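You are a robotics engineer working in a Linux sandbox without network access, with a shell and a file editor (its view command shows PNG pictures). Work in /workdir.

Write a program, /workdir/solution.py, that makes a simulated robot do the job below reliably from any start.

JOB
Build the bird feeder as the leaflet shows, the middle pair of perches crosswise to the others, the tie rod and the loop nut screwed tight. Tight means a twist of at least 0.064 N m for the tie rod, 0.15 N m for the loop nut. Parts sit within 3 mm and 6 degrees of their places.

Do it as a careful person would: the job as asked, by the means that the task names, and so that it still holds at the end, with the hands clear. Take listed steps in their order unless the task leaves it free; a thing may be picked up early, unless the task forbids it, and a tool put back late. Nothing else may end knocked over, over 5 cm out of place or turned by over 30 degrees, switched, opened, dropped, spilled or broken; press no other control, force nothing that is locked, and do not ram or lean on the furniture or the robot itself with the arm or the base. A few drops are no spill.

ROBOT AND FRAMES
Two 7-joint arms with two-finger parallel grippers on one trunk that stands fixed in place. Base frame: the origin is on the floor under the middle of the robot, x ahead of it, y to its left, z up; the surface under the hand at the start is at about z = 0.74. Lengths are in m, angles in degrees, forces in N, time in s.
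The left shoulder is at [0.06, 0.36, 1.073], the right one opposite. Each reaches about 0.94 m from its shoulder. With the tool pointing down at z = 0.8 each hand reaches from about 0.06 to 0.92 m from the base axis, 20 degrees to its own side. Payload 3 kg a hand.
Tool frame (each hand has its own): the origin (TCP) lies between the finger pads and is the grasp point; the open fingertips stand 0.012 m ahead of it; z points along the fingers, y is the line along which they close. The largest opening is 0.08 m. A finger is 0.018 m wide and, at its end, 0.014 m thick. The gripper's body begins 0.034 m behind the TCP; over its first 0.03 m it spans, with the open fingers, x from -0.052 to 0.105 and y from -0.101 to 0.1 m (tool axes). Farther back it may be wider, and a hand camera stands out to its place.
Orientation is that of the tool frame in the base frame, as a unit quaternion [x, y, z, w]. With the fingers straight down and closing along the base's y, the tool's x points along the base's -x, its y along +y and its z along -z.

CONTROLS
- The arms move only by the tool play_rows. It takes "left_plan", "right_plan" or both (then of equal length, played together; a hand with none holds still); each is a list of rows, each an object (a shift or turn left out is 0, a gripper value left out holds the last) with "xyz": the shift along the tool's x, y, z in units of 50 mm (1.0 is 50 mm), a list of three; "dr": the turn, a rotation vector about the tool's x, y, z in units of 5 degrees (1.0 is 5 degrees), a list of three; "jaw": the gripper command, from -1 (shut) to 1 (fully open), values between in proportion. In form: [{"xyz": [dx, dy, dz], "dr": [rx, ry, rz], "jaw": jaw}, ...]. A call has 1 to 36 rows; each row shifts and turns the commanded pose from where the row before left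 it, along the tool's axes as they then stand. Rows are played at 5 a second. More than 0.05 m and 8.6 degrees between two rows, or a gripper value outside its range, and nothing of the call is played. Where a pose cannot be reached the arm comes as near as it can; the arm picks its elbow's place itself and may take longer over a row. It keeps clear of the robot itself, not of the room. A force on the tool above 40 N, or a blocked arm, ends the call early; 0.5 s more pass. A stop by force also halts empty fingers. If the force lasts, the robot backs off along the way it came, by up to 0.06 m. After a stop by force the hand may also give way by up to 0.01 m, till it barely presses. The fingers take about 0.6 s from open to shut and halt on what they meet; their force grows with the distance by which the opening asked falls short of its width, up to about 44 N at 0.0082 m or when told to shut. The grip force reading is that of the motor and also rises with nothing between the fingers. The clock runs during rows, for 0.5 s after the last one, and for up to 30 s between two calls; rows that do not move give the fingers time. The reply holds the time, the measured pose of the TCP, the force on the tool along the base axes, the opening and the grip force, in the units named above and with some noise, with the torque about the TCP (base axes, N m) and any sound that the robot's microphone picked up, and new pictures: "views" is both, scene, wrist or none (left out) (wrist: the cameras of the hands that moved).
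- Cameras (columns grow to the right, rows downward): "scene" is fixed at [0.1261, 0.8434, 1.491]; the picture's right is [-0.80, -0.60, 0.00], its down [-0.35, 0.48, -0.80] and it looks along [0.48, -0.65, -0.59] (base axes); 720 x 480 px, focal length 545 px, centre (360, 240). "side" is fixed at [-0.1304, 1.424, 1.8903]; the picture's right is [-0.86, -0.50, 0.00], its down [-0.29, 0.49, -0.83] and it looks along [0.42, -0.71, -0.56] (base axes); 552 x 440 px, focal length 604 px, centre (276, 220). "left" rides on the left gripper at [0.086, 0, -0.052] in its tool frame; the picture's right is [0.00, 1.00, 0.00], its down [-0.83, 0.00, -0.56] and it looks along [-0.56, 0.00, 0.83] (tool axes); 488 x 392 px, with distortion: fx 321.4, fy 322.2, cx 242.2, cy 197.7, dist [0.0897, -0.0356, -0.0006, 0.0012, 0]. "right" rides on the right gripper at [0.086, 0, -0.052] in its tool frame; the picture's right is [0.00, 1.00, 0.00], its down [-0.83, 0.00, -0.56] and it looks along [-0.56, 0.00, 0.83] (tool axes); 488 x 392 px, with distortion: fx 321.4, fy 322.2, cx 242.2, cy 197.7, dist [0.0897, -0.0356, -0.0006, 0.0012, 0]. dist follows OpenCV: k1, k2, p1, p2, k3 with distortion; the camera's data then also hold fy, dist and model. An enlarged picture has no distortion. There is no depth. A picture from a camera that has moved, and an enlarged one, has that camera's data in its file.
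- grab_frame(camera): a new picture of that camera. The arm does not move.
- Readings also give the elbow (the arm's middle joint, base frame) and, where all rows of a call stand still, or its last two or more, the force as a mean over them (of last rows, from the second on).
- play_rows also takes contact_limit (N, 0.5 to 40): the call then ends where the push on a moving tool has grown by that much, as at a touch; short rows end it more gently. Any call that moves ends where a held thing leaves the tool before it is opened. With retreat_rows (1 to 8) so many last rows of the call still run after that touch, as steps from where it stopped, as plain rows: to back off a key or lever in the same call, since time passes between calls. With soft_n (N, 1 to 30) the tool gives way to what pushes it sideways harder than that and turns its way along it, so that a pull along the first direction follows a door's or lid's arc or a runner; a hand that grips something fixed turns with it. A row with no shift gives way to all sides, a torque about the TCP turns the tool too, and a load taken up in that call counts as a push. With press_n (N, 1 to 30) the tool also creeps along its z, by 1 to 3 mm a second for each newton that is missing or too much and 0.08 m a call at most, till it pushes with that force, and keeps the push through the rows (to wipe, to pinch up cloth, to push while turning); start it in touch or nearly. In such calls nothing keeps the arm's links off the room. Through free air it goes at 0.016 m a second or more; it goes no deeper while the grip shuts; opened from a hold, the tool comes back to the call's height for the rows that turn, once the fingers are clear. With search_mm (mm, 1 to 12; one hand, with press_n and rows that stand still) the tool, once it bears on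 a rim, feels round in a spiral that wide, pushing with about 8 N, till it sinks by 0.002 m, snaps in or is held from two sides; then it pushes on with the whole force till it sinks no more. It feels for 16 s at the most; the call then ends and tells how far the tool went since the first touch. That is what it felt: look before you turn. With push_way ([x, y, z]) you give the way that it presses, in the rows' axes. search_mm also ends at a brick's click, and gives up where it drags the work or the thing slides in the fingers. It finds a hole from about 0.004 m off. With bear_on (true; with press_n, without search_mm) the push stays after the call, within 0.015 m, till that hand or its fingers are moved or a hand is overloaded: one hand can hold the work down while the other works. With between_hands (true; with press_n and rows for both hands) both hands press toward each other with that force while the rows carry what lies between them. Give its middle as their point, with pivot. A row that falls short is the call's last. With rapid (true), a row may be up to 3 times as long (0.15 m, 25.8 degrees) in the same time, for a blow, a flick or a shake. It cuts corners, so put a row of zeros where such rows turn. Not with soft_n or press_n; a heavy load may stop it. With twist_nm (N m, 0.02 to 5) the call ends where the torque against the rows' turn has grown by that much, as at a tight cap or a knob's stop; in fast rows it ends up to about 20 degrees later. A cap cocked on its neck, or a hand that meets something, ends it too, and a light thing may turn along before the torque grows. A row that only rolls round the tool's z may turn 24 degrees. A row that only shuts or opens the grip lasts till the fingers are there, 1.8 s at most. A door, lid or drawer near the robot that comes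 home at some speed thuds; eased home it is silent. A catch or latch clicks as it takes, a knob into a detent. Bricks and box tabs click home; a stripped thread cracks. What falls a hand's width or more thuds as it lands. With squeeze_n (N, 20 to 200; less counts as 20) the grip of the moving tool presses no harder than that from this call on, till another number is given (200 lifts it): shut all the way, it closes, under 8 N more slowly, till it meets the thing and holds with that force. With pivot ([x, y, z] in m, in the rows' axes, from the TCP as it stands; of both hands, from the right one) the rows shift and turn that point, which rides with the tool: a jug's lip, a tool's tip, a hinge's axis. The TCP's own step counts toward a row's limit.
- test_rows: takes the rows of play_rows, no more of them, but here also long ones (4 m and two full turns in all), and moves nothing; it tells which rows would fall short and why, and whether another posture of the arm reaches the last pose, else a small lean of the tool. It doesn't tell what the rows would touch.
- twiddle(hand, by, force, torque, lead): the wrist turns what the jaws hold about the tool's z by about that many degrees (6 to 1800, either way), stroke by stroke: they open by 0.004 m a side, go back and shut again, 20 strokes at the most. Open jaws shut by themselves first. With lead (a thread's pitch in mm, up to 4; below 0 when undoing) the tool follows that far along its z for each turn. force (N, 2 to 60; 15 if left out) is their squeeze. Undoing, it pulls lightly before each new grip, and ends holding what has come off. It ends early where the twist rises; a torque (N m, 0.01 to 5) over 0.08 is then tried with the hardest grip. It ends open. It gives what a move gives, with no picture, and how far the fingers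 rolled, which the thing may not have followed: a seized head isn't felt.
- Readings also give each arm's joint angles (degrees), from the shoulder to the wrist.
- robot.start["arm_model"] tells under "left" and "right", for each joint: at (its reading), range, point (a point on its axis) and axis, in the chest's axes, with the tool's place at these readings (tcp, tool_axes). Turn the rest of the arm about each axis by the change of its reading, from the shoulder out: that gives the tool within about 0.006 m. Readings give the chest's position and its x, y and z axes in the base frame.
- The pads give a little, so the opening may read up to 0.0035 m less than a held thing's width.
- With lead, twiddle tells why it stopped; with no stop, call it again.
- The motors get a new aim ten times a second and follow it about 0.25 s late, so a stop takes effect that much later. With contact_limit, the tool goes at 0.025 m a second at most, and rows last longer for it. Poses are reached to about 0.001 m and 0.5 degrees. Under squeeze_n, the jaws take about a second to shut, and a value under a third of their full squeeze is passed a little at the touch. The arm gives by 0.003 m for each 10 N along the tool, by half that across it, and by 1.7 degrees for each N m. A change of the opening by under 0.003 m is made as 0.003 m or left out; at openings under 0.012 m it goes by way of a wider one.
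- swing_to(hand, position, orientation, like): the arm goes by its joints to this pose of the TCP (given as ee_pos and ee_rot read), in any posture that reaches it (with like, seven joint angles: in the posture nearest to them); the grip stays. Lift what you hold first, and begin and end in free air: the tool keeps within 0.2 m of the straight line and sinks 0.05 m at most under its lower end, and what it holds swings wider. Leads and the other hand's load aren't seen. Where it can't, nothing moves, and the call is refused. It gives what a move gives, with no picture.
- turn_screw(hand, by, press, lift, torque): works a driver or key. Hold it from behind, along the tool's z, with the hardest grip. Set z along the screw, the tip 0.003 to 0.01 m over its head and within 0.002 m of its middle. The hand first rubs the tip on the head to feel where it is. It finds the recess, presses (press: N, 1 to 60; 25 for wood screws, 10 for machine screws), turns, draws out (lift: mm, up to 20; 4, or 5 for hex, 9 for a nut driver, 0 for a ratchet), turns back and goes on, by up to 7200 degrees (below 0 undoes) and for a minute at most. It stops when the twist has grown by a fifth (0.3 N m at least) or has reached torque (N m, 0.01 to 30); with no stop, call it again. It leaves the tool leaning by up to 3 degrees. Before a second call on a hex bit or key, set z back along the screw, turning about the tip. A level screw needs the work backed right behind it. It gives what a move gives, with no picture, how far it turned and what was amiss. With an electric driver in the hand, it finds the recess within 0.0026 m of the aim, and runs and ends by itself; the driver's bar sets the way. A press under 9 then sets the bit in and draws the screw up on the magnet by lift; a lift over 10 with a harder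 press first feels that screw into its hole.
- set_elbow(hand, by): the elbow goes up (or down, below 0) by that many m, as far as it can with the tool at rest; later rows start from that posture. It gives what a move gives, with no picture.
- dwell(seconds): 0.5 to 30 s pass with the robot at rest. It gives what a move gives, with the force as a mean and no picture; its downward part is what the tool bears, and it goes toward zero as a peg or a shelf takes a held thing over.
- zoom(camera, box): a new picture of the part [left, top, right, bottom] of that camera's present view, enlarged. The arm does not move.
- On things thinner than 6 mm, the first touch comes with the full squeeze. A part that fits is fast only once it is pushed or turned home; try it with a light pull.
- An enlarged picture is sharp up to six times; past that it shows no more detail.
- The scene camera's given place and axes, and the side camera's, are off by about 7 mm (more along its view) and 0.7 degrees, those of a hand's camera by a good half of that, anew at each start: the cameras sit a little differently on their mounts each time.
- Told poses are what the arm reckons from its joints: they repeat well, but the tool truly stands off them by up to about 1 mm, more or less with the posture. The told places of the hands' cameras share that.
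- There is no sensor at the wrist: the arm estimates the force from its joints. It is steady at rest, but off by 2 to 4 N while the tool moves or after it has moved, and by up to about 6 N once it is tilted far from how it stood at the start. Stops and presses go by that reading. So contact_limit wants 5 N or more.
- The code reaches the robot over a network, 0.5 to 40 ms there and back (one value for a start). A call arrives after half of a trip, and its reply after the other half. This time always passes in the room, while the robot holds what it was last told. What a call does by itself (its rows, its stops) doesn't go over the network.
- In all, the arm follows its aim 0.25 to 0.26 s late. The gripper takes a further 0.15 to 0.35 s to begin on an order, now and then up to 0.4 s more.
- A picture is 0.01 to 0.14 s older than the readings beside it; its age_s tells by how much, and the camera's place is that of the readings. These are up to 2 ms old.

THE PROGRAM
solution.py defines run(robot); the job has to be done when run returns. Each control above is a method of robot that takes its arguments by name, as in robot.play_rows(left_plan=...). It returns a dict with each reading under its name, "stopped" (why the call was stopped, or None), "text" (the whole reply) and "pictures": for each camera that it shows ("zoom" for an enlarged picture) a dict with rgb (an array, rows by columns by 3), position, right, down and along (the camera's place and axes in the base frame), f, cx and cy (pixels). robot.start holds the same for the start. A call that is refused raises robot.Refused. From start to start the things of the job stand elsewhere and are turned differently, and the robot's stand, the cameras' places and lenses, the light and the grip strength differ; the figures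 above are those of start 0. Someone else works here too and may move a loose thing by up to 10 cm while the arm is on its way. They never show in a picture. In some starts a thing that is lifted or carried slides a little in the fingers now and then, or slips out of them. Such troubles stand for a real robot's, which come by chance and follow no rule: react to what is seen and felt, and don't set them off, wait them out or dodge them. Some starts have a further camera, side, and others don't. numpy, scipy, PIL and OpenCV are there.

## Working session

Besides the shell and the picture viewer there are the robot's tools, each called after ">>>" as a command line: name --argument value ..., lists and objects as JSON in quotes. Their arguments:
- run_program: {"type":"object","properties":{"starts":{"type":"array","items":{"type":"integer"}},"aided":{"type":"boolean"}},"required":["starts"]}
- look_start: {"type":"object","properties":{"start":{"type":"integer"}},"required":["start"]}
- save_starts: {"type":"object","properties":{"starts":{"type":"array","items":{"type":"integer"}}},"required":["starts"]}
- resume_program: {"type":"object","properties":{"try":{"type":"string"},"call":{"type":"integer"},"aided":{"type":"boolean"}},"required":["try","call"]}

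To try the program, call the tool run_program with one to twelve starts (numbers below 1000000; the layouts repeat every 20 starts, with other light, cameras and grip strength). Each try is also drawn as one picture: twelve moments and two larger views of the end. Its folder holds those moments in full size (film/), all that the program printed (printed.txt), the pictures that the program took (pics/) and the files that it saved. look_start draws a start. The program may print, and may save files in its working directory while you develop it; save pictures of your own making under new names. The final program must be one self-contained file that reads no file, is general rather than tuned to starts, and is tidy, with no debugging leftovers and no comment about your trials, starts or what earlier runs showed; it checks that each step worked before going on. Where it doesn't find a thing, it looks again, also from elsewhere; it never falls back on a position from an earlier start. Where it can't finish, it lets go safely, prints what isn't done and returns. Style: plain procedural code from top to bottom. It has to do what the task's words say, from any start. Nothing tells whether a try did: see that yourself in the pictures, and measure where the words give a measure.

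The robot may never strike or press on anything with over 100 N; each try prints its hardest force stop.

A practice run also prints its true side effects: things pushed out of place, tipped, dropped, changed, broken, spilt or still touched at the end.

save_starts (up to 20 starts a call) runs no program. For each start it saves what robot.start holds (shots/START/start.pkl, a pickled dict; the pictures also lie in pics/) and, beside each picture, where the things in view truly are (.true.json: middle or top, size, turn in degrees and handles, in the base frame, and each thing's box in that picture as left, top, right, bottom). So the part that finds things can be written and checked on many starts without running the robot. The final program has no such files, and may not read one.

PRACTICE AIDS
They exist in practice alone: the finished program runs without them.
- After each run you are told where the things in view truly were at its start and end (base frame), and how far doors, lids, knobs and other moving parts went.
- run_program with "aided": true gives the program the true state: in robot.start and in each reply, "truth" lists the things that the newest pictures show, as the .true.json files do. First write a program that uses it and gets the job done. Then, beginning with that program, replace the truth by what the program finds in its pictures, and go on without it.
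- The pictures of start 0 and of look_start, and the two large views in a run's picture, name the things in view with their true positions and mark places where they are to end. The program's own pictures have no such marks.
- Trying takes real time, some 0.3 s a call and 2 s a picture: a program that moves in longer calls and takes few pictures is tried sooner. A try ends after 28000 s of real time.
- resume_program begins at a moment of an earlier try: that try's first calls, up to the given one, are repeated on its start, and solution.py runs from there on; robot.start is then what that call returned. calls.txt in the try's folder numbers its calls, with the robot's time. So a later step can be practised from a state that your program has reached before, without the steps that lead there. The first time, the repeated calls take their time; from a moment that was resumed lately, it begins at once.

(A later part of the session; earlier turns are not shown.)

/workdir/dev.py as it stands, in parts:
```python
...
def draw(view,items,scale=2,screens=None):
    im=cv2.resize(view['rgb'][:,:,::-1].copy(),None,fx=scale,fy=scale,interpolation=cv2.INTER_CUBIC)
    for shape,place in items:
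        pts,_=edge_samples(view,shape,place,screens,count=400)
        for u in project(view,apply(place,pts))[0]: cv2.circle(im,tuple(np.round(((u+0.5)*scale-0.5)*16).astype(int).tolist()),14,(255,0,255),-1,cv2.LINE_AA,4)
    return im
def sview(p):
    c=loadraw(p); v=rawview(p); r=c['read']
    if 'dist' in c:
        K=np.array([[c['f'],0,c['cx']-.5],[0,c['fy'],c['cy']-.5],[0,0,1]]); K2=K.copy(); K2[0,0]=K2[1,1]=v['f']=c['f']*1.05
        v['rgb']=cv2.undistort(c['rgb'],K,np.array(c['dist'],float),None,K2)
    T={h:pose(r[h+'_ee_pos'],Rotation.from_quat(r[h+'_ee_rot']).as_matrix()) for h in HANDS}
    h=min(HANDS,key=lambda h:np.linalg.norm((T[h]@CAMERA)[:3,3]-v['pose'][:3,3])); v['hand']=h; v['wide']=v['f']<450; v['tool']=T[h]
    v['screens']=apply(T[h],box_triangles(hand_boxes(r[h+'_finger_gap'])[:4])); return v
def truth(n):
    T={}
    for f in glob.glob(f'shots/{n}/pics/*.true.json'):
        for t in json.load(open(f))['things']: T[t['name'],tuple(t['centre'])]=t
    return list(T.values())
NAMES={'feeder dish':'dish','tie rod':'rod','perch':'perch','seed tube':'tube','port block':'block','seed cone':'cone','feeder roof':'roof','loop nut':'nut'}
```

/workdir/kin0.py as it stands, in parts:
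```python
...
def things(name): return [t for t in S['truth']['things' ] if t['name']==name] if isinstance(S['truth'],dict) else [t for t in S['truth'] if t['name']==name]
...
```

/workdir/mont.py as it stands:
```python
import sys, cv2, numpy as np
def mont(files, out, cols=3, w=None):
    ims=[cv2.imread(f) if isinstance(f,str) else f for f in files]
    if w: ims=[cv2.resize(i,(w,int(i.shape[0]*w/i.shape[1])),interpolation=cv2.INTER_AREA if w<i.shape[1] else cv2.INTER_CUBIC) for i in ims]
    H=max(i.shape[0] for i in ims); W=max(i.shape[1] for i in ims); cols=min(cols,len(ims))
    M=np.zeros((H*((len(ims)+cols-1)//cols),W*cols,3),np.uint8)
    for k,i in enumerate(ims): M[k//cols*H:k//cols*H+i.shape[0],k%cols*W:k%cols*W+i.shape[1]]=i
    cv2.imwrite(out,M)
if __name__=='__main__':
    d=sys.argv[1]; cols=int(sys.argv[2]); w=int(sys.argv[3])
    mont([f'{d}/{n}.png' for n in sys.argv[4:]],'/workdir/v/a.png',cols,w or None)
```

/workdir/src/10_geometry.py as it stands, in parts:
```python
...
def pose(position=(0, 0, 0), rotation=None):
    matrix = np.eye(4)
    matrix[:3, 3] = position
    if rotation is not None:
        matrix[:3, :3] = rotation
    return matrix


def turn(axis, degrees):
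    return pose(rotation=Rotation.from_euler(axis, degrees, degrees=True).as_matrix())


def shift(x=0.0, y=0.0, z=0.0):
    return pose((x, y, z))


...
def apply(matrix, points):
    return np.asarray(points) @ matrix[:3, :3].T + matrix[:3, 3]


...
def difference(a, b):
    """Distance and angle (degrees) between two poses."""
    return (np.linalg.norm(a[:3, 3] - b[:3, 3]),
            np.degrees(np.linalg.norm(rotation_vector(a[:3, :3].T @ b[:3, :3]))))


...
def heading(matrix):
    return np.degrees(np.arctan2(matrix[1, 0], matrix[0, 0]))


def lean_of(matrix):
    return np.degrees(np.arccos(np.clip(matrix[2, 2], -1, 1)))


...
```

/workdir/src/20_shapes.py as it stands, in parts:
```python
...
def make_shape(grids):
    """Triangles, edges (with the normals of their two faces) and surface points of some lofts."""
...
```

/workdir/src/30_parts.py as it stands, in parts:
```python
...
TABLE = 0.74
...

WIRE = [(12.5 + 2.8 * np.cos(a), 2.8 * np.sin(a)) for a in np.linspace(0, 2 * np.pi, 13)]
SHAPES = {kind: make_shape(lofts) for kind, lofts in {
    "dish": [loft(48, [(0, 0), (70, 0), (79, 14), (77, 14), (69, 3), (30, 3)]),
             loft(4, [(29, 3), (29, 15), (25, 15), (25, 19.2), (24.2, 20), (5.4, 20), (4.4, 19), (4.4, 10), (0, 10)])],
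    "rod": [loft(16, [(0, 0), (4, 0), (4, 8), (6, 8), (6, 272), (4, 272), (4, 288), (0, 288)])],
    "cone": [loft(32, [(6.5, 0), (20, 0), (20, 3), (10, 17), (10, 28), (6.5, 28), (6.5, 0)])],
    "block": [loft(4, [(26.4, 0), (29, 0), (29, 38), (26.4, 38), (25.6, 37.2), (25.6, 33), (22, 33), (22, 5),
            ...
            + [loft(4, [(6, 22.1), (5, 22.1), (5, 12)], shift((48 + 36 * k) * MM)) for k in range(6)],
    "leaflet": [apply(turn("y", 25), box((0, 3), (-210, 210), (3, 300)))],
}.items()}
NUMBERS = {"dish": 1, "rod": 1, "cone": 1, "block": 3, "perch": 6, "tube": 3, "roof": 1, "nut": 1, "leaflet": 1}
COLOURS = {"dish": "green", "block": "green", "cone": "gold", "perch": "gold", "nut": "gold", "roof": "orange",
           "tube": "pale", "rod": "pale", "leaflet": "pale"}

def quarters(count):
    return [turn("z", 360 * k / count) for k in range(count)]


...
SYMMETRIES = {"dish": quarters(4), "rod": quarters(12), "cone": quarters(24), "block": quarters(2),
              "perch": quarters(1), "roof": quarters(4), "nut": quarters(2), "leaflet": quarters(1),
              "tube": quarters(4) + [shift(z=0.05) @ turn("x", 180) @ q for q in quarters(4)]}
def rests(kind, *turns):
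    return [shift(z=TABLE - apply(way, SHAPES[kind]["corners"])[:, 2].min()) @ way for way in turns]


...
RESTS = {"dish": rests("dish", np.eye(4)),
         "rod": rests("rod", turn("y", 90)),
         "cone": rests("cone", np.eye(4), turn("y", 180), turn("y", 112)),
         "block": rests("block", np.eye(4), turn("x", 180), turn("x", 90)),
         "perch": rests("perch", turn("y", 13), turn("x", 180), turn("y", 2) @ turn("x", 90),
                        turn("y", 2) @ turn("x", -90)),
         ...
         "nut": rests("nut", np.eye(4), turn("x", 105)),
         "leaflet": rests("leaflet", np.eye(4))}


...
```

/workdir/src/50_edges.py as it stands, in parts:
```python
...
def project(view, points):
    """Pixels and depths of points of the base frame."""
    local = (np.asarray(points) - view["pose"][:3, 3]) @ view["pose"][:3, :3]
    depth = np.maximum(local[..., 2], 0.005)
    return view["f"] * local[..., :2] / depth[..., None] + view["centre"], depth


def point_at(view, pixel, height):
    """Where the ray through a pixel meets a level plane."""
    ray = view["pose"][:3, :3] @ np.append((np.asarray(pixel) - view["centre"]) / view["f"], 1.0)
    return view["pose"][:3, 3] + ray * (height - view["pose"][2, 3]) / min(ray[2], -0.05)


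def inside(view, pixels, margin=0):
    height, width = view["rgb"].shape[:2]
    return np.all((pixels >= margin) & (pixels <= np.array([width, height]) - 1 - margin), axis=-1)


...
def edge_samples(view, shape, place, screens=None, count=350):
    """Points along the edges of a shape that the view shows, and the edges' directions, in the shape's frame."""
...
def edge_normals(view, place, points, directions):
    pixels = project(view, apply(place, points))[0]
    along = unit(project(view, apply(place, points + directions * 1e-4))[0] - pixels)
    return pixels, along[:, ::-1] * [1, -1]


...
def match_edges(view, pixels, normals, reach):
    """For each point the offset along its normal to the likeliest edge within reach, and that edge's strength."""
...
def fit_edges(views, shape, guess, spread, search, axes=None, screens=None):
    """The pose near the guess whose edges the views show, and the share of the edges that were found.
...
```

View /workdir/v/a.png

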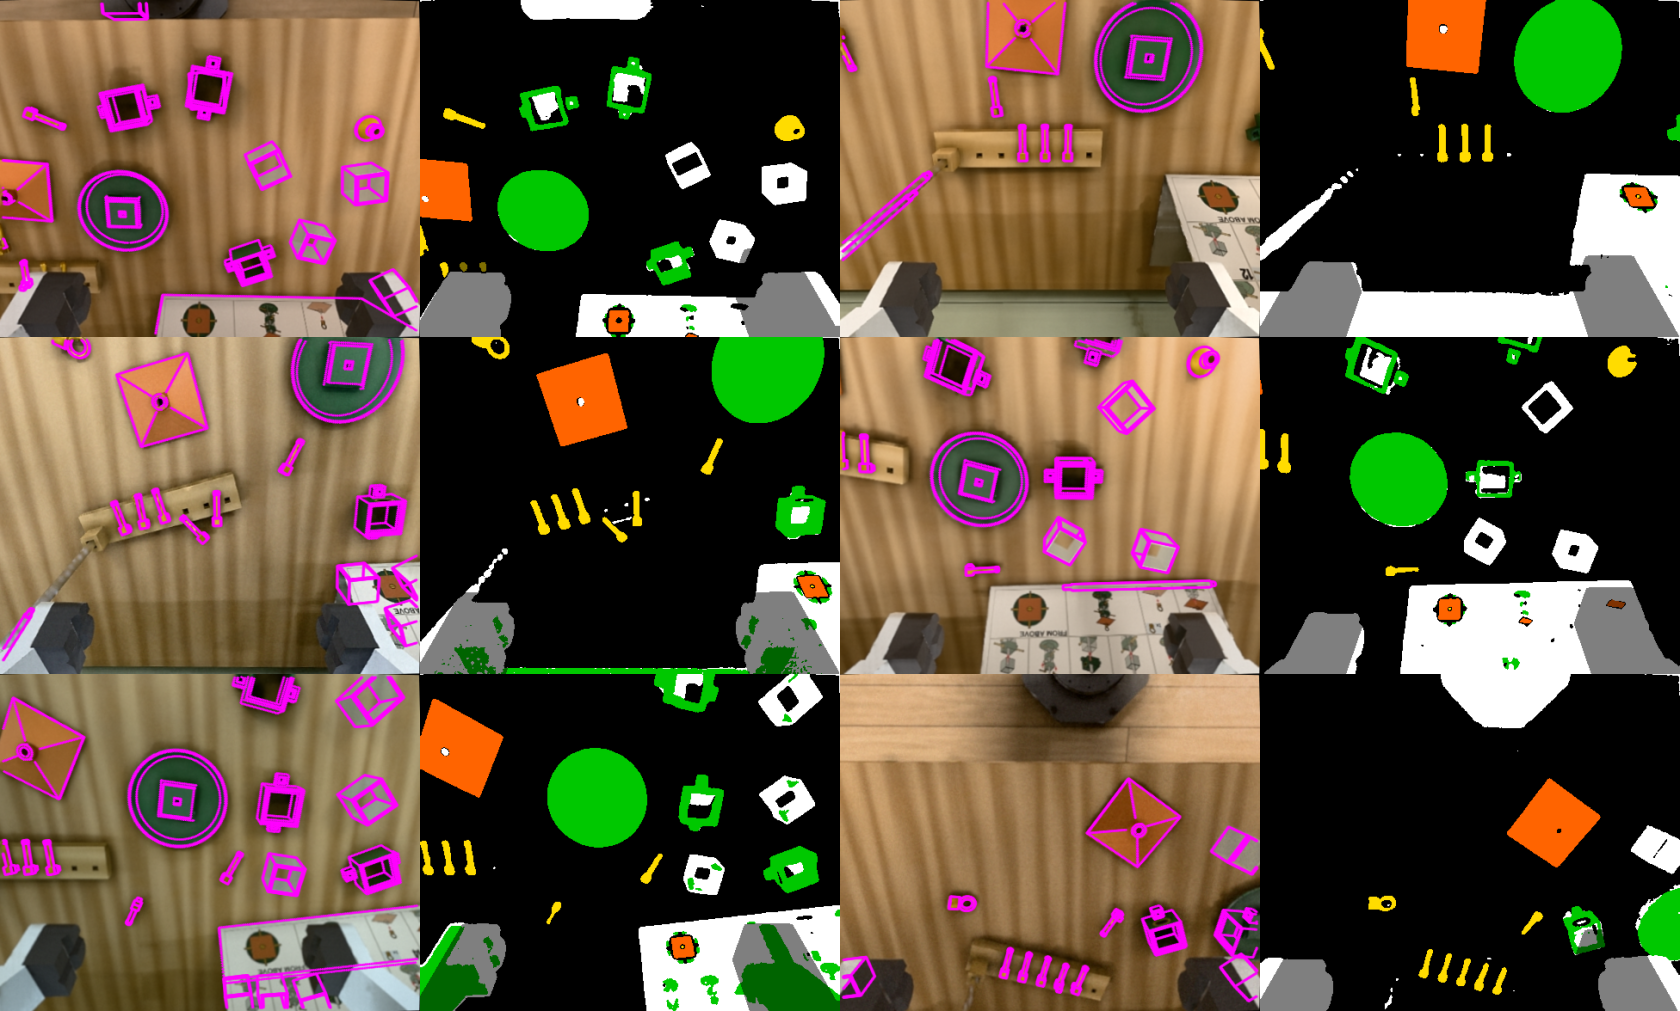

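```bash
cd /workdir && cat > src/55_find.py <<'E'
# ---------------------------------------------------------------- finding things by their colour and outline

def trend(brightness, tint):
    """The usual tint at each brightness, as a curve."""
    terms = np.vander(brightness / 100, 3, increasing=True)
    factors = np.array([np.median(tint), 0, 0])
    for _ in range(6):
        weighted = terms.T / (1 + ((tint - terms @ factors) / 4) ** 2)
        factors = np.linalg.solve(weighted @ terms + np.diag([0, 0.002, 0.002]) * weighted[0].sum(), weighted @ tint)
    levels = np.linspace(*np.percentile(brightness, [1, 99]), 12)
    return levels, np.vander(levels / 100, 3, increasing=True) @ factors


def colour_masks(view):
    """The pixels that are greener, more golden, more orange, paler or much darker than the table's wood."""
    if "masks" not in view:
        red, green, blue = cv2.GaussianBlur(view["rgb"].astype(np.float32), (0, 0), 0.7).transpose(2, 0, 1)
        tints = (red - green, green - blue)
        wood = (tints[0] > 4) & (tints[1] > 8) & (tints[0] < 1.6 * tints[1]) & (tints[1] < 0.55 * green)
        key = ("wood", view["hand"])
        if key not in STATE or (view["wide"] and wood.mean() > 0.4):
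            STATE[key] = [trend(green[wood][::7], tint[wood][::7]) for tint in tints], np.median(green[wood])
        curves, level = STATE[key]
        redness, yellowness = (tint - np.interp(green, *curve) for tint, curve in zip(tints, curves))
        greenish = (redness < -14) & (red < 0.87 * green)
        view["masks"] = {"green": greenish, "gold": (yellowness > 18) & (yellowness > redness),
                         "orange": (redness > 20) & (redness > yellowness),
                         "pale": (yellowness < -13) & ~greenish & (green > 0.55 * level),
                         "dark": (green < 0.35 * level) & ~greenish}
    return view["masks"]


def paint(view, triangles, size=None, origin=0):
    """The pixels that the triangles cover, in the whole picture or in a window of it."""
    canvas = np.zeros(view["rgb"].shape[:2] if size is None else size[::-1], np.uint8)
    pixels, depth = project(view, triangles)
    side, other = pixels[:, 1] - pixels[:, 0], pixels[:, 2] - pixels[:, 0]
    facing = (side[:, 0] * other[:, 1] < side[:, 1] * other[:, 0]) & (depth.min(1) > 0.005)
    for corners in np.clip((pixels[facing] - origin) * 16, -2e5, 2e5).astype(np.int32):
        cv2.fillConvexPoly(canvas, corners, 1, cv2.LINE_8, 4)
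    return canvas


def grow(mask, pixels):
    return cv2.dilate(mask.astype(np.uint8), cv2.getStructuringElement(cv2.MORPH_ELLIPSE, (2 * pixels + 1,) * 2))


def middle_of(kind, place):
    return apply(place, SHAPES[kind]["middle"])


def triangles_of(things):
    return np.concatenate([np.zeros((0, 3, 3))] + [apply(t["pose"], SHAPES[t["kind"]]["triangles"]) for t in things])


def covered(view, things):
    """The pixels taken by the fingers and by these things."""
    return (grow(paint(view, view["screens"]), 9) | grow(paint(view, triangles_of(things)), 3)) > 0


def read_mask(view, mask, points):
    """The mask's values where points show, and whether they show."""
    pixels = project(view, points)[0]
    shown = inside(view, pixels)
    pixels = np.where(shown[..., None], pixels + 0.5, 0).astype(int)
    return mask[pixels[..., 1], pixels[..., 0]] & shown, shown


def share_in_view(view, kind, place, unknown):
    return read_mask(view, ~unknown, apply(place, SHAPES[kind]["cloud"][::3]))[0].mean()


def match_outline(view, kind, place, unknown, reach):
    """Slides a part's outline over its colour by up to reach pixels; gives the best overlap (0 to 1) and pose."""
    masks = colour_masks(view)
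    pixels = project(view, apply(place, SHAPES[kind]["corners"]))[0]
    rim = int(np.clip(np.ptp(pixels, axis=0).max() / 14, 2, 8))
    origin = np.floor(np.maximum(pixels.min(0), -300)).astype(int) - rim
    size = np.ceil(np.minimum(pixels.max(0), 800)).astype(int) + rim + 1 - origin
    if size.min() < 3:
        return 0.0, place
    body = paint(view, apply(place, SHAPES[kind]["triangles"]), size, origin)
    around = grow(body, rim) - grow(body, 1)
    known = ~(unknown | masks["dark"]) if COLOURS[kind] == "green" else ~unknown
    window = np.float32([[1, 0, reach - origin[0]], [0, 1, reach - origin[1]]])
    seen, known = (cv2.warpAffine(image.view(np.uint8), window, tuple(map(int, size + 2 * reach)))
                   for image in (masks[COLOURS[kind]] & known, known))
    within, shown, beside = (cv2.matchTemplate(image, template, cv2.TM_CCORR)
                             for image, template in ((seen, body), (known, body), (seen, around)))
    score = within / (shown + 0.25 * (int(body.sum()) - shown) + 1.5 * beside + 1)
    row, column = np.unravel_index(score.argmax(), score.shape)
    middle = middle_of(kind, place)
    moved = point_at(view, project(view, middle)[0] + (column - reach, row - reach), middle[2])
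    return float(score.max()), shift(*(moved - middle)) @ place


def propose(view, kind, pixel, unknown, reach):
    """Likely poses of a part that shows near a pixel, as (overlap, pose): two for each way in which it can lie."""
    proposals = []
    for rest in RESTS[kind]:
        span = 360 // min(len(SYMMETRIES[kind]), 4) if abs(rest[2, 2]) > 0.999 else 360
        matches = []
        for yaw in range(0, 1 if kind == "cone" and span < 360 else span, 4 if kind == "rod" else 12):
            place = turn("z", yaw) @ rest
            middle = middle_of(kind, place)
            matches.append(match_outline(view, kind, shift(*(point_at(view, pixel, middle[2]) - middle)) @ place,
                                         unknown, reach))
        peaks = [match for k, match in enumerate(matches)
                 if match[0] >= max(matches[k - 1][0], matches[(k + 1) % len(matches)][0])]
        proposals += [match_outline(view, kind, place, unknown, reach // 2 + 1)
                      for _, place in sorted(peaks, key=lambda match: -match[0])[:2]]
    return proposals


def in_rack(kind, point):
    """The pose of a perch in the rack's hole nearest to a point, if there is one near."""
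    places = [rack["pose"] @ shift((48 + 36 * k) * MM, 0, 22 * MM) @ turn("z", 90) @ turn("y", 2)
              for rack in things_of("rack") for k in range(6) if kind == "perch"]
    return [place for place in places if np.linalg.norm(middle_of(kind, place) - point) < 0.02]


def over_table(point):
    return 0.12 < point[0] < STATE["wall"] and abs(point[1]) < 0.8


def explain_patch(view, colour, pixel, extent, unknown):
    """The part that best explains a coloured patch that is extent pixels long, with its score."""
    length = extent * project(view, point_at(view, pixel, TABLE))[1] / view["f"]
    proposals = []
    for kind in NUMBERS:
        if COLOURS[kind] == colour and 0.8 < length / SHAPES[kind]["radius"] < 8:
            proposals += [(*match, kind) for match in propose(view, kind, pixel, unknown, int(0.4 * extent) + 2)]
            for place in in_rack(kind, point_at(view, pixel, TABLE + 0.027)):
                overlap, place = match_outline(view, kind, place, unknown, 6)
                proposals.append((overlap + 0.2, place, kind))
    best = {"score": 0.0}
    for overlap, place, kind in sorted(proposals, key=lambda proposal: -proposal[0])[:4]:
        if overlap > 0.45 and share_in_view(view, kind, place, unknown) > 0.6:
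            place, share = fit_edges([view], SHAPES[kind], place, (0.006, 0.006, 0.0015, 1, 1, 8), 0.004,
                                     screens=view["screens"])
            score = share * (overlap + match_outline(view, kind, place, unknown, 1)[0]) / 2
            if score > best["score"]:
                best = {"kind": kind, "pose": place, "score": score}
    return best


def update_things(view):
    """Drops the loose parts that a wide view doesn't show where they were, and adds those it shows anew."""
    masks = colour_masks(view)
    for thing in loose_things():
        unknown = covered(view, [other for other in STATE["things"] if other is not thing and other["kind"] != "rack"])
        if share_in_view(view, thing["kind"], thing["pose"], unknown) > 0.6:
            reach = int(0.008 * view["f"] / project(view, thing["pose"][:3, 3])[1])
            overlap, place = match_outline(view, thing["kind"], thing["pose"], unknown, reach)
            if overlap < 0.55:
                forget(thing)
            elif difference(place, thing["pose"])[0] > 0.003:
                thing["pose"] = place
    for colour in ("green", "orange", "gold", "pale"):
        tried = np.zeros_like(masks[colour])
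        for _ in range(16):
            unknown = covered(view, [thing for thing in STATE["things"] if thing["kind"] != "rack"])
            free = cv2.morphologyEx((masks[colour] & ~unknown & ~tried).view(np.uint8), cv2.MORPH_OPEN, np.ones((2, 2)))
            _, labels, stats, centres = cv2.connectedComponentsWithStats(free)
            spots = [point_at(view, centre, TABLE) for centre in np.nan_to_num(centres)]
            areas = [stats[k, 4] * (project(view, spot)[1] / view["f"]) ** 2 * (k > 0 and over_table(spot))
                     for k, spot in enumerate(spots)]
            patch = int(np.argmax(areas))
            if areas[patch] < 0.0002:
                break
            best = explain_patch(view, colour, centres[patch], stats[patch, 2:4].max(), unknown)
            if best["score"] > 0.33 and over_table(best["pose"][:3, 3]):
                STATE["things"].append(best)
            else:
                tried |= labels == patch


def search_places(views, places, within, beside):
    """The place at which the views are most pale at the points within and least so at the points beside."""
    total, count = np.zeros(len(places)), np.zeros(len(places))
    for view in views:
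        masks, free = colour_masks(view), ~covered(view, [])
        for inner, outer in zip(within, beside):
            points = [places[:, :3, :3] @ point + places[:, :3, 3] for point in (inner, *outer)]
            shown = np.all([read_mask(view, free, point)[0] for point in points], axis=0)
            pale = [read_mask(view, masks["pale"], point)[0] for point in points]
            total += shown * (pale[0] - np.mean(pale[1:], axis=0))
            count += shown
    score = total / (count + 0.5 * len(within))
    return places[score.argmax()], score.max()


def grid_of_places(xs, ys, z, yaws):
    places = np.tile(np.array([turn("z", yaw) for yaw in yaws]), (len(xs) * len(ys), 1, 1))
    places[:, :3, 3] = np.repeat([(x, y, z) for x in xs for y in ys], len(yaws), axis=0)
    return places


def find_leaflet(views):
    """Finds the leaflet by its lower edge and corners; the wall lies a little behind it."""
    edge = [((0, y, 0.012), [(-0.008, y, -0.01)]) for y in np.linspace(-0.19, 0.19, 7)]
    edge += [((0, 0.195 * side, z), [(0, 0.23 * side, z)]) for side in (1, -1) for z in (0.03, 0.07)]
    board = turn("y", 25)
    places = grid_of_places(np.arange(0.55, 1.0, 0.012), np.arange(-0.6, 0.7, 0.02), TABLE, range(-32, 33, 4))
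    place, score = search_places(views, places, [apply(board, p) for p, _ in edge], [apply(board, p) for _, p in edge])
    if score > 0.4:
        STATE["things"].append({"kind": "leaflet", "pose": place, "fixed": True, "score": score})
        STATE["wall"] = place[0, 3] + 0.25


def find_rod_and_rack(views):
    """Finds the tie rod where it stands in the rack, and the rack by its edges."""
    heights = np.linspace(0.12, 0.27, 8)
    places = grid_of_places(np.arange(0.2, 0.95, 0.004), np.arange(-0.75, 0.75, 0.004), TABLE + 0.004, [0])
    place, score = search_places(views, places, [(0, 0, z) for z in heights],
                                 [[(x, y, z) for x in (-0.013, 0.013) for y in (-0.013, 0.013)] for z in heights])
    if score < 0.25:
        return
    near = sorted(views, key=lambda view: -share_in_view(view, "rod", place, covered(view, [])))[:3]
    strengths = []
    for yaw in range(0, 360, 3):
        rack = shift(z=-0.004) @ place @ turn("z", yaw)
        strength = [match_edges(view, *edge_normals(view, rack, *samples), 4)[1] for view in near
                    for samples in [edge_samples(view, SHAPES["rack"], rack, count=100)] if len(samples[0]) > 12]
        strengths.append((np.concatenate(strength + [np.zeros(60)]).mean(), rack))
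    rack = max(strengths, key=lambda pair: pair[0])[1]
    rack = fit_edges(near, SHAPES["rack"], rack, (0.004, 0.004, 0.001, 0.2, 0.2, 3), 0.005)[0]
    STATE["things"] += [{"kind": "rack", "pose": rack, "fixed": True, "score": score},
                        {"kind": "rod", "pose": place, "standing": True, "score": score}]


def things_of(kind):
    return [thing for thing in STATE["things"] if thing["kind"] == kind]


def loose_things():
    return [thing for thing in STATE["things"] if not any(map(thing.get, ("fixed", "standing", "built")))]


def forget(thing):
    STATE["things"] = [other for other in STATE["things"] if other is not thing]


E
python3 - <<'E'
s=open('/workdir/src/30_parts.py').read()
s=s.replace('"nut": 1, "leaflet": 1}','"nut": 1}').replace(', "leaflet": "pale"}','}').replace(', "leaflet": quarters(1),',',').replace(''',
         "leaflet": rests("leaflet", np.eye(4))}''','}')
open('/workdir/src/30_parts.py','w').write(s)
E
cat > t5.py <<'E'
from dev import *
ims=[]
for s in sys.argv[1:]:
    STATE.clear(); STATE.update(things=[],wall=1.0); t=time.time()
    V=[sview(f'runs/014_start{s}/sv_{h}{k}') for h in HANDS for k in range(4)]
    find_leaflet(V); t1=time.time(); find_rod_and_rack(V); t2=time.time()
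    for v in V: update_things(v)
    T=truth(s); print(s,'times',round(t1-t,1),round(t2-t1,1),round(time.time()-t2,1),{k:len(things_of(k)) for k in NUMBERS if len(things_of(k))!=NUMBERS[k]})
    o=[]
    for f in STATE['things']:
        m=middle_of(f['kind'],f['pose']); d,tl=min([(np.linalg.norm(m[:2]-t['centre'][:2]),t['tilt']) for t in T if NAMES[t['name']]==f['kind']]+[(0.999,0)])
        if d>0.012 or abs(tl-lean_of(f['pose']))>8 or f['score']<.45: o.append(f"{f['kind']} {m.round(2)} lean {round(lean_of(f['pose']))}/{tl} s{f['score']:.2f} e{round(d*1000)}")
    print('   ',' | '.join(o))
    ims+=[draw(V[k],[(SHAPES[f['kind']],f['pose']) for f in STATE['things']],1) for k in (0,4)]
mont(ims,'v/a.png',4,400)
E
(python3 t5.py 2 6 8 9 > /tmp/a.txt; cp v/a.png v/b.png) ; python3 t5.py 10 11 15 18 19; cat /tmp/a.txt
```

```text
10 times 1.4 4.1 18.4 {'block': 5}
    leaflet [0.88 0.3  0.88] lean 0/0 s0.78 e999 | rack [0.31 0.51 0.77] lean 0/0 s0.56 e999 | rod [0.3  0.39 0.89] lean 0/0 s0.56 e850 | block [0.72 0.15 0.76] lean 0/0 s0.44 e3 | block [0.63 0.31 0.76] lean 0/0 s0.40 e4 | tube [0.48 0.25 0.76] lean 1/0 s0.38 e3 | nut [ 0.47 -0.34  0.75] lean 105/0 s0.74 e999 | perch [ 0.73 -0.28  0.75] lean 13/2 s0.69 e10 | block [ 0.36 -0.71  0.77] lean 90/0 s0.43 e935 | block [ 0.82 -0.68  0.77] lean 90/0 s0.45 e838 | perch [ 0.71 -0.21  0.75] lean 13/2 s0.63 e12 | perch [ 0.71 -0.12  0.75] lean 13/2 s0.52 e12 | perch [ 0.72 -0.25  0.75] lean 13/2 s0.71 e11 | perch [ 0.75 -0.16  0.75] lean 180/15 s0.38 e12
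11 times 1.4 4.2 13.5 {'perch': 4}
    leaflet [0.67 0.41 0.88] lean 0/0 s0.86 e999 | rack [0.46 0.44 0.77] lean 0/0 s0.48 e999 | rod [0.34 0.43 0.89] lean 0/0 s0.48 e703 | block [0.51 0.45 0.76] lean 0/0 s0.42 e10 | block [0.39 0.28 0.76] lean 0/0 s0.41 e10 | block [0.22 0.25 0.76] lean 0/0 s0.42 e9 | nut [ 0.28 -0.25  0.75] lean 104/0 s0.79 e999 | perch [ 0.49 -0.12  0.75] lean 13/2 s0.56 e17 | perch [ 0.49 -0.19  0.75] lean 13/2 s0.61 e11
15 times 1.3 4.0 11.5 {'block': 4}
    leaflet [0.9  0.23 0.88] lean 0/0 s0.82 e999 | rack [0.36 0.4  0.77] lean 0/0 s0.35 e999 | rod [0.37 0.51 0.89] lean 0/0 s0.35 e903 | block [0.4  0.3  0.76] lean 0/0 s0.44 e6 | tube [0.42 0.56 0.77] lean 90/0 s0.33 e8 | perch [ 0.62 -0.26  0.75] lean 13/2 s0.62 e8 | perch [ 0.72 -0.39  0.75] lean 13/13 s0.42 e8 | block [ 0.35 -0.71  0.77] lean 90/0 s0.34 e587 | perch [ 0.63 -0.22  0.75] lean 13/2 s0.63 e8 | nut [ 0.81 -0.29  0.75] lean 105/0 s0.55 e999
18 times 1.2 3.8 8.4 {'block': 4, 'perch': 5}
    leaflet [0.78 0.3  0.88] lean 0/0 s0.68 e999 | rack [0.8  0.48 0.77] lean 0/0 s0.40 e999 | rod [0.68 0.49 0.89] lean 0/0 s0.40 e852 | perch [ 0.55 -0.12  0.75] lean 180/180 s0.40 e7 | block [0.37 0.18 0.76] lean 0/0 s0.45 e3 | block [0.37 0.01 0.76] lean 0/0 s0.39 e4 | block [0.49 0.24 0.76] lean 0/0 s0.34 e2 | tube [0.4  0.49 0.76] lean 0/0 s0.40 e3 | nut [ 0.41 -0.36  0.75] lean 104/0 s0.65 e999 | block [ 0.82 -0.7   0.77] lean 90/0 s0.39 e834 | perch [ 0.62 -0.19  0.75] lean 13/2 s0.58 e12 | perch [ 0.63 -0.23  0.75] lean 13/2 s0.69 e11
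19 times 1.1 3.8 8.1 {}
    leaflet [0.83 0.37 0.88] lean 0/0 s0.77 e999 | rack [ 0.66 -0.08  0.77] lean 0/0 s0.52 e999 | block [0.47 0.49 0.76] lean 1/0 s0.41 e7 | tube [0.39 0.61 0.76] lean 1/0 s0.38 e3 | tube [0.58 0.55 0.77] lean 1/0 s0.33 e4 | nut [ 0.36 -0.12  0.75] lean 105/0 s0.65 e999
2 times 1.3 3.8 13.3 {}
    leaflet [0.94 0.26 0.88] lean 0/0 s0.74 e999 | rack [0.85 0.37 0.77] lean 0/0 s0.41 e999 | rod [0.79 0.47 0.89] lean 0/0 s0.41 e805 | dish [0.66 0.06 0.75] lean 0/0 s0.59 e14 | perch [0.84 0.05 0.75] lean 13/13 s0.58 e15 | tube [0.79 0.34 0.77] lean 90/0 s0.71 e3 | tube [0.76 0.19 0.77] lean 90/0 s0.64 e7 | block [0.66 0.2  0.76] lean 0/0 s0.41 e3 | block [0.45 0.24 0.76] lean 0/0 s0.38 e5 | block [0.49 0.04 0.76] lean 0/0 s0.40 e10 | roof [ 0.47 -0.2   0.76] lean 143/0 s0.35 e3 | nut [ 0.86 -0.33  0.75] lean 105/0 s0.65 e999 | perch [ 0.61 -0.43  0.75] lean 12/13 s0.34 e8 | perch [ 0.62 -0.09  0.75] lean 90/2 s0.33 e40 | perch [ 0.6  -0.21  0.75] lean 179/2 s0.40 e15 | perch [ 0.6  -0.17  0.75] lean 13/2 s0.61 e17 | perch [ 0.61 -0.14  0.75] lean 13/2 s0.58 e15
6 times 1.3 3.9 10.1 {'block': 1, 'perch': 5, 'tube': 2}
    leaflet [0.83 0.41 0.88] lean 0/0 s0.79 e999 | rack [0.85 0.22 0.77] lean 0/0 s0.38 e999 | rod [0.74 0.18 0.89] lean 0/0 s0.38 e448 | block [0.38 0.32 0.76] lean 0/0 s0.33 e8 | nut [ 0.57 -0.29  0.75] lean 104/0 s0.67 e999 | perch [ 0.75 -0.07  0.75] lean 13/2 s0.67 e21 | perch [ 0.72 -0.13  0.75] lean 13/2 s0.49 e17 | perch [ 0.69 -0.2   0.75] lean 13/2 s0.56 e15 | perch [ 0.71 -0.16  0.75] lean 13/2 s0.56 e18
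8 times 1.2 3.9 12.1 {'tube': 4}
    leaflet [0.8  0.26 0.88] lean 0/0 s0.68 e999 | rack [0.86 0.32 0.77] lean 0/0 s0.41 e999 | rod [0.86 0.21 0.89] lean 0/0 s0.41 e543 | perch [ 0.67 -0.11  0.75] lean 13/2 s0.73 e13 | perch [ 0.59 -0.23  0.75] lean 13/180 s0.55 e2 | nut [ 0.35 -0.35  0.75] lean 105/0 s0.73 e999 | perch [ 0.66 -0.17  0.75] lean 13/2 s0.58 e14 | perch [ 0.67 -0.13  0.75] lean 13/2 s0.56 e15 | tube [ 0.58 -0.72  0.76] lean 91/0 s0.41 e979
9 times 1.2 3.9 19.7 {'rod': 2, 'block': 4, 'tube': 4}
    leaflet [ 1.06 -0.12  0.88] lean 0/0 s0.59 e999 | rack [0.88 0.25 0.77] lean 0/0 s0.55 e999 | rod [0.79 0.19 0.89] lean 0/0 s0.55 e592 | tube [0.77 0.15 0.76] lean 92/0 s0.46 e243 | rod [0.7  0.24 0.74] lean 90/0 s0.37 e605 | tube [0.51 0.26 0.77] lean 90/0 s0.70 e4 | tube [0.44 0.34 0.77] lean 90/0 s0.57 e4 | perch [ 0.54 -0.26  0.75] lean 13/2 s0.65 e11 | perch [ 0.54 -0.3   0.75] lean 13/2 s0.63 e10 | perch [ 0.54 -0.22  0.75] lean 13/2 s0.72 e12 | nut [ 0.37 -0.37  0.75] lean 105/0 s0.65 e999 | perch [0.61 0.05 0.75] lean 13/13 s0.41 e1 | block [ 0.29 -0.71  0.77] lean 90/0 s0.36 e790 | perch [ 0.54 -0.19  0.75] lean 13/2 s0.46 e12
```

View /workdir/v/a.png

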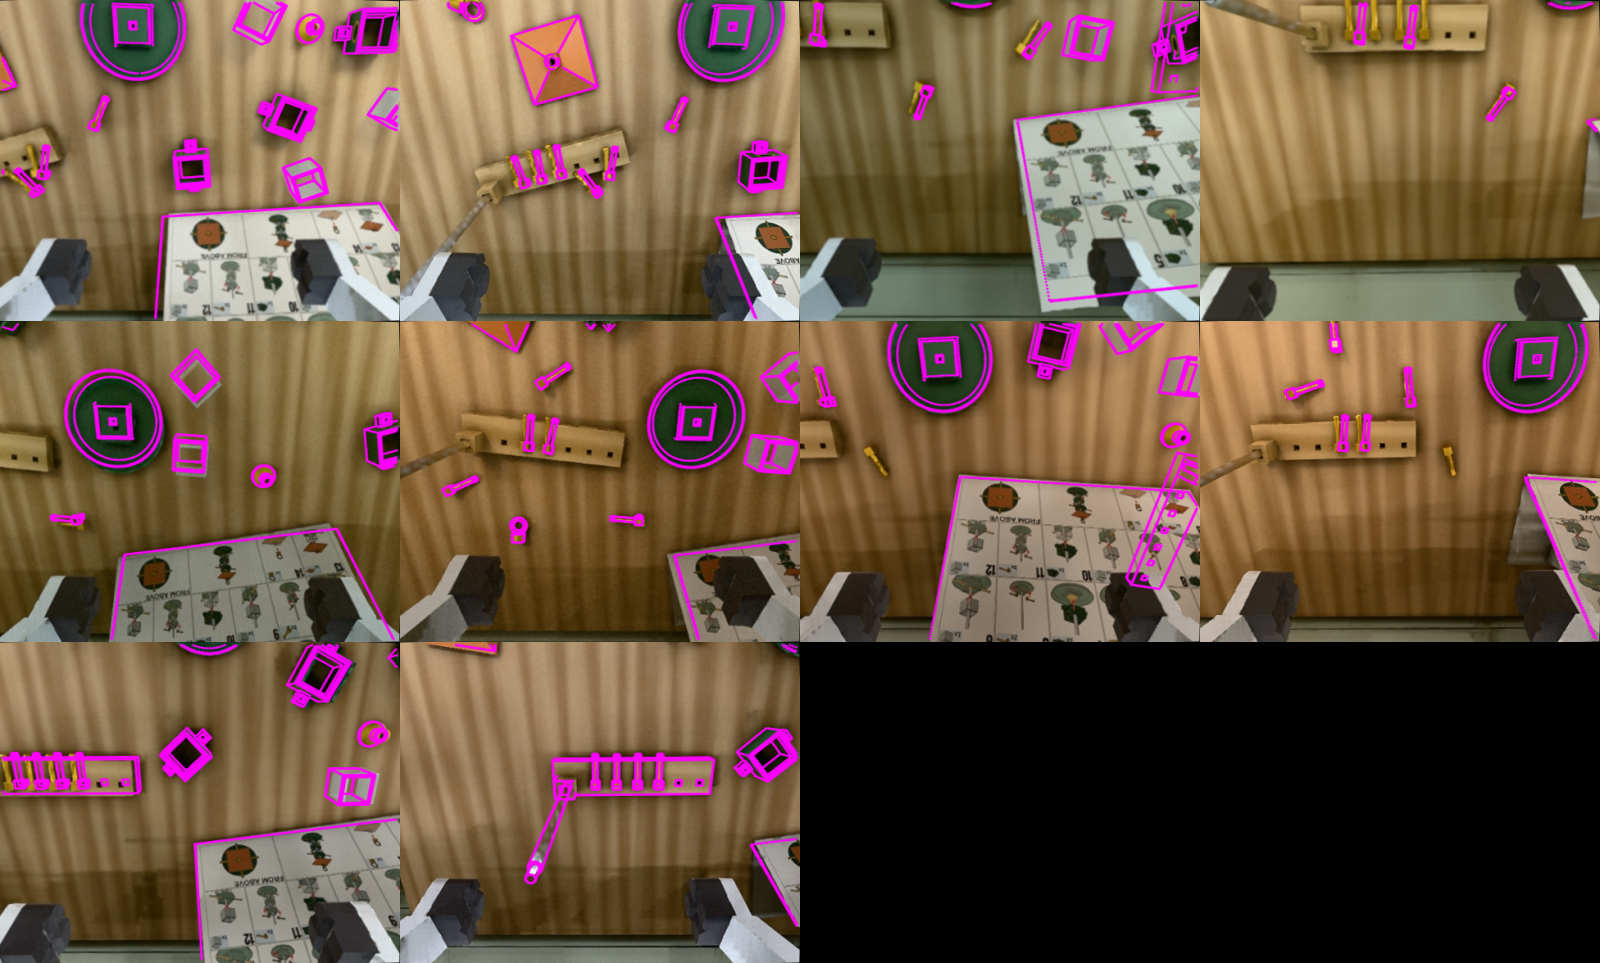

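```bash
cd /workdir && cat > t6.py <<'E'
from dev import *
for s,g in ((11,(.607,.41,8)),(8,(.735,.27,-1)),(18,(.715,.3,-3)),(19,(.77,.37,8))):
    V=[sview(f'runs/014_start{s}/sv_left{k}') for k in (0,3,1,2)]
    for W,H in ((210,297),(215,297),(205,297),(210,280),(210,310)):
        sh=make_shape([box((0,2),(-W,W),(0,H))]); p=shift(g[0],g[1],.745)@turn('z',g[2])@turn('y',25)
        for k in range(3): p,f=fit_edges(V,sh,p,(.02,.02,.02,1,6,4),0.02/(k+1),screens=np.concatenate([v['screens'] for v in V[:1]]))
        print(s,W,H,p[:3,3].round(3),round(lean_of(p),1),round(f,2))
E
python3 t6.py
```

```text
11 210 297 [0.613 0.392 0.739] 29.5 0.67
11 215 297 [0.616 0.395 0.733] 30.8 0.54
11 205 297 [0.615 0.386 0.737] 30.1 0.6
11 210 280 [0.614 0.392 0.737] 26.5 0.71
11 210 310 [0.614 0.393 0.736] 26.8 0.71
8 210 297 [0.731 0.275 0.756] 29.5 0.88
8 215 297 [0.731 0.27  0.756] 41.3 0.76
8 205 297 [0.731 0.28  0.756] 18.5 0.69
8 210 280 [0.731 0.275 0.756] 29.5 0.88
8 210 310 [0.731 0.275 0.756] 29.5 0.88
18 210 297 [0.714 0.299 0.746] 28.9 0.86
18 215 297 [0.714 0.296 0.745] 40.6 0.74
18 205 297 [0.714 0.297 0.746] 18.6 0.65
18 210 280 [0.714 0.299 0.746] 28.9 0.85
18 210 310 [0.714 0.299 0.746] 28.9 0.87
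19 210 297 [0.758 0.359 0.752] 27.9 0.9
19 215 297 [0.759 0.361 0.751] 41.1 0.71
19 205 297 [0.758 0.361 0.752] 16.6 0.64
19 210 280 [0.758 0.359 0.752] 27.9 0.89
19 210 310 [0.758 0.359 0.752] 27.9 0.9
```

```bash
cd /workdir && python3 - <<'E'
s=open('src/55_find.py').read()
a=s.index('def search_places'); b=s.index('def things_of')
s=s[:a]+'''def find_leaflet(views):
    """Finds the leaflet as a pale board with wood beyond its lower edge and its sides; the wall is just behind."""
    yaws, spots = range(-32, 33, 4), [(x, y, TABLE) for x in np.arange(0.5, 1.0, 0.012) for y in np.arange(-0.7, 0.7, 0.02)]
    places = np.tile(np.array([turn("z", yaw) for yaw in yaws]), (len(spots), 1, 1))
    places[:, :3, 3] = np.repeat(spots, len(yaws), axis=0)
    probes = [((0, y, 0.017), (-0.008, y, -0.006)) for y in (-0.18, -0.06, 0.06, 0.18)]
    probes += [((0, 0.195 * side, z), (0, 0.23 * side, z)) for side in (1, -1) for z in (0.025, 0.06)]
    total, count = np.zeros((2, len(probes), len(places)))
    for view in views:
        pale, free = colour_masks(view)["pale"], ~covered(view, [])
        for k, probe in enumerate(probes):
            on, off = (places[:, :3, :3] @ point + places[:, :3, 3] for point in apply(LEANING, probe))
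            shown = read_mask(view, free, on)[0] & read_mask(view, free, off)[0]
            total[k] += shown & read_mask(view, pale, on)[0] & ~read_mask(view, pale, off)[0]
            count[k] += shown
    score = np.mean(total / (count + 0.5), axis=0)
    if score.max() > 0.42:
        place = fit_edges(views, SHAPES["leaflet"], places[score.argmax()], (0.01, 0.01, 0.003, 0.1, 1, 3), 0.012)[0]
        STATE["things"].append({"kind": "leaflet", "pose": place, "fixed": True, "score": score.max()})
        STATE["wall"] = place[0, 3] + 0.25


def row_of_holes(view):
    """The best row of six dark or golden spots, spaced as the rack's holes are: its score and its middle's pose."""
    masks, green = colour_masks(view), view["rgb"][..., 1]
    spots = (masks["gold"] | (green < 0.62 * cv2.medianBlur(green, 15))) & ~covered(view, [])
    pitch = 0.002
    points = np.stack(np.meshgrid(np.arange(0.15, 1.0, pitch), np.arange(-0.8, 0.8, pitch), [TABLE + 0.025],
                                  indexing="ij"), -1)[:, :, 0]
    spot = read_mask(view, spots, points)[0].astype(np.float32)
    bare = read_mask(view, ~(spots | masks["pale"] | masks["green"] | masks["dark"]), points)[0].astype(np.float32)
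    spot, bare = cv2.blur(grow(spot, 1).astype(np.float32), (3, 3)), cv2.blur(bare, (3, 3))
    best = (0.0, None)
    for yaw in range(0, 180, 2):
        way = turn("z", yaw)[:2, 0] * 0.018 / pitch
        score = sum(np.roll(spot if k % 2 else 0.5 * bare, tuple(np.round(-k * way).astype(int)), (0, 1))
                    for k in range(-6, 7)) / 9.5
        if score.max() > best[0]:
            best = (score.max(), shift(*points.reshape(-1, 3)[score.argmax(), :2], TABLE) @ turn("z", yaw))
    return best


def find_rack(views):
    """Finds the rack by its holes and tells its ends apart by its edges; the tie rod stands in one of them."""
    rows = sorted(((*row_of_holes(view), view) for view in views), key=lambda row: -row[0])
    fits = [fit_edges([view], SHAPES["rack"], middle @ turn("z", yaw) @ shift(-0.138), (0.003, 0.003, 0.001, 0.2, 0.2, 2),
                      0.004, screens=view["screens"])
            for score, middle, view in rows[:3] if score > 0.7 for yaw in (0, 180)]
    place, share = max(fits, key=lambda fit: fit[1], default=(None, 0.0))
    STATE["dbg"] = [round(float(r[0]), 2) for r in rows], [round(f[1], 2) for f in fits]
    if share > 0.3:
        STATE["things"].append({"kind": "rack", "pose": place, "fixed": True, "score": share})
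        STATE["things"].append({"kind": "rod", "pose": place @ shift(z=0.004), "standing": True, "score": share})


'''+s[b:]
a=s.index('        red, green, blue'); b=s.index('    return view["masks"]')
s=s[:a]+'''        red, green, blue = cv2.GaussianBlur(view["rgb"].astype(np.float32), (0, 0), 0.7).transpose(2, 0, 1)
        tints = (red - green, green - blue)
        wood = (tints[0] > 3) & (tints[1] > 8) & (tints[0] < 1.6 * tints[1]) & (tints[1] < 0.7 * green)
        key = ("wood", view["hand"])
        if key not in STATE or (view["wide"] and wood.mean() > 0.4):
            STATE[key] = [trend(green[wood][::7], tint[wood][::7]) for tint in tints], np.median(green[wood])
        curves, level = STATE[key]
        redness, yellowness = ((tint - np.interp(green, *curve)) / level for tint, curve in zip(tints, curves))
        greenish = (redness < -0.1) & (red < 0.87 * green)
        view["masks"] = {"green": greenish, "gold": (yellowness > 0.12) & (yellowness > redness),
                         "orange": (redness > 0.15) & (redness > yellowness),
                         "pale": (yellowness < -0.1) & ~greenish & (green > 0.55 * level),
                         "dark": (green < 0.35 * level) & ~greenish}
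'''+s[b:]
open('src/55_find.py','w').write(s)
s=open('src/30_parts.py').read()
s=s.replace('apply(turn("y", 25), box((0, 3), (-210, 210), (3, 300)))','apply(LEANING, box((0, 2), (-210, 210), (5, 302)))').replace('WIRE = [','LEANING = turn("y", 28)\nWIRE = [')
open('src/30_parts.py','w').write(s)
E
sed -i 's/find_rod_and_rack(V); t2=time.time()/find_rack(V); t2=time.time(); print(STATE["dbg"])/' t5.py
cat > t7.py <<'E'
from dev import *
ims=[]
for s in sys.argv[1:]:
    STATE.clear(); STATE.update(things=[],wall=1.0); t=time.time()
    V=[sview(f'runs/014_start{s}/sv_{h}{k}') for h in HANDS for k in range(4)]
    find_leaflet(V); t1=time.time(); find_rack(V); t2=time.time()
    print(s,round(t1-t,1),round(t2-t1,1),STATE['dbg'],[(f['kind'],f['pose'][:2,3].round(3).tolist(),round(heading(f['pose'])),round(float(f['score']),2)) for f in STATE['things'][:2]],[t['centre'] for t in truth(s) if t['name']=='tie rod'])
    for v in V[0],V[4],V[5]:
        M=colour_masks(v); im=v['rgb'][:,:,::-1]//3
        for k,c in dict(green=(0,200,0),gold=(0,220,255),orange=(0,100,255),pale=(255,255,255),dark=(255,0,0)).items(): im[M[k]]=c
        ims.append(im)
mont(ims,'v/a.png',6,260)
E
python3 t7.py 2 6 8 9 10 11 15 18 19
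```

```text
2 1.2 1.9 ([1.0, 1.0, 0.9, 0.89, 0.81, 0.79, 0.75, 0.66], [0.67, 0.12, 0.58, 0.2, 0.27, 0.29]) [('leaflet', [0.857, 0.264], 1, 0.73), ('rack', [0.601, -0.311], 80, 0.67)] [[0.603, -0.316, 0.888]]
6 1.2 1.8 ([1.0, 1.0, 0.84, 0.79, 0.7, 0.65, 0.65, 0.65], [0.24, 0.18, 0.28, 0.2, 0.17, 0.24]) [('leaflet', [0.754, 0.384], 11, 0.85)] [[0.695, -0.264, 0.888]]
8 1.2 1.8 ([1.0, 1.0, 0.89, 0.73, 0.72, 0.7, 0.66, 0.6], [0.63, 0.18, 0.59, 0.18, 0.31, 0.25]) [('leaflet', [0.728, 0.274], -1, 0.76), ('rack', [0.684, -0.3], 90, 0.63)] [[0.685, -0.303, 0.888]]
9 1.2 1.7 ([1.0, 1.0, 1.0, 0.95, 0.77, 0.73, 0.7, 0.6], [0.19, 0.13, 0.18, 0.16, 0.18, 0.26]) [('leaflet', [0.682, 0.319], 6, 0.64)] [[0.56, -0.352, 0.888]]
10 1.1 1.7 ([0.96, 0.96, 0.94, 0.76, 0.69, 0.68, 0.67, 0.63], [0.63, 0.19, 0.61, 0.24, 0.3, 0.19]) [('leaflet', [0.813, 0.312], 2, 0.78), ('rack', [0.758, -0.328], 106, 0.63)] [[0.758, -0.325, 0.888]]
11 1.1 1.6 ([1.0, 1.0, 0.89, 0.78, 0.78, 0.74, 0.66, 0.64], [0.27, 0.16, 0.3, 0.15, 0.5, 0.07]) [('leaflet', [0.61, 0.392], 8, 0.85), ('rack', [0.506, -0.224], 91, 0.5)] [[0.51, -0.252, 0.888]]
15 1.1 1.6 ([1.0, 0.91, 0.9, 0.87, 0.75, 0.67, 0.64, 0.63], [0.63, 0.19, 0.68, 0.3, 0.18, 0.18]) [('leaflet', [0.835, 0.205], 11, 0.82), ('rack', [0.633, -0.349], 83, 0.68)] [[0.638, -0.349, 0.888]]
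18 1.1 1.6 ([1.0, 1.0, 0.99, 0.88, 0.72, 0.66, 0.62, 0.58], [0.7, 0.2, 0.78, 0.2, 0.47, 0.26]) [('leaflet', [0.711, 0.299], -4, 0.81), ('rack', [0.648, -0.357], 91, 0.78)] [[0.647, -0.361, 0.888]]
19 1.1 1.7 ([1.0, 1.0, 1.0, 0.77, 0.76, 0.75, 0.74, 0.74], [0.48, 0.19, 0.2, 0.18, 0.22, 0.24]) [('leaflet', [0.756, 0.359], 9, 0.81), ('rack', [0.666, -0.202], 88, 0.48)] [[0.676, -0.191, 0.888]]
```

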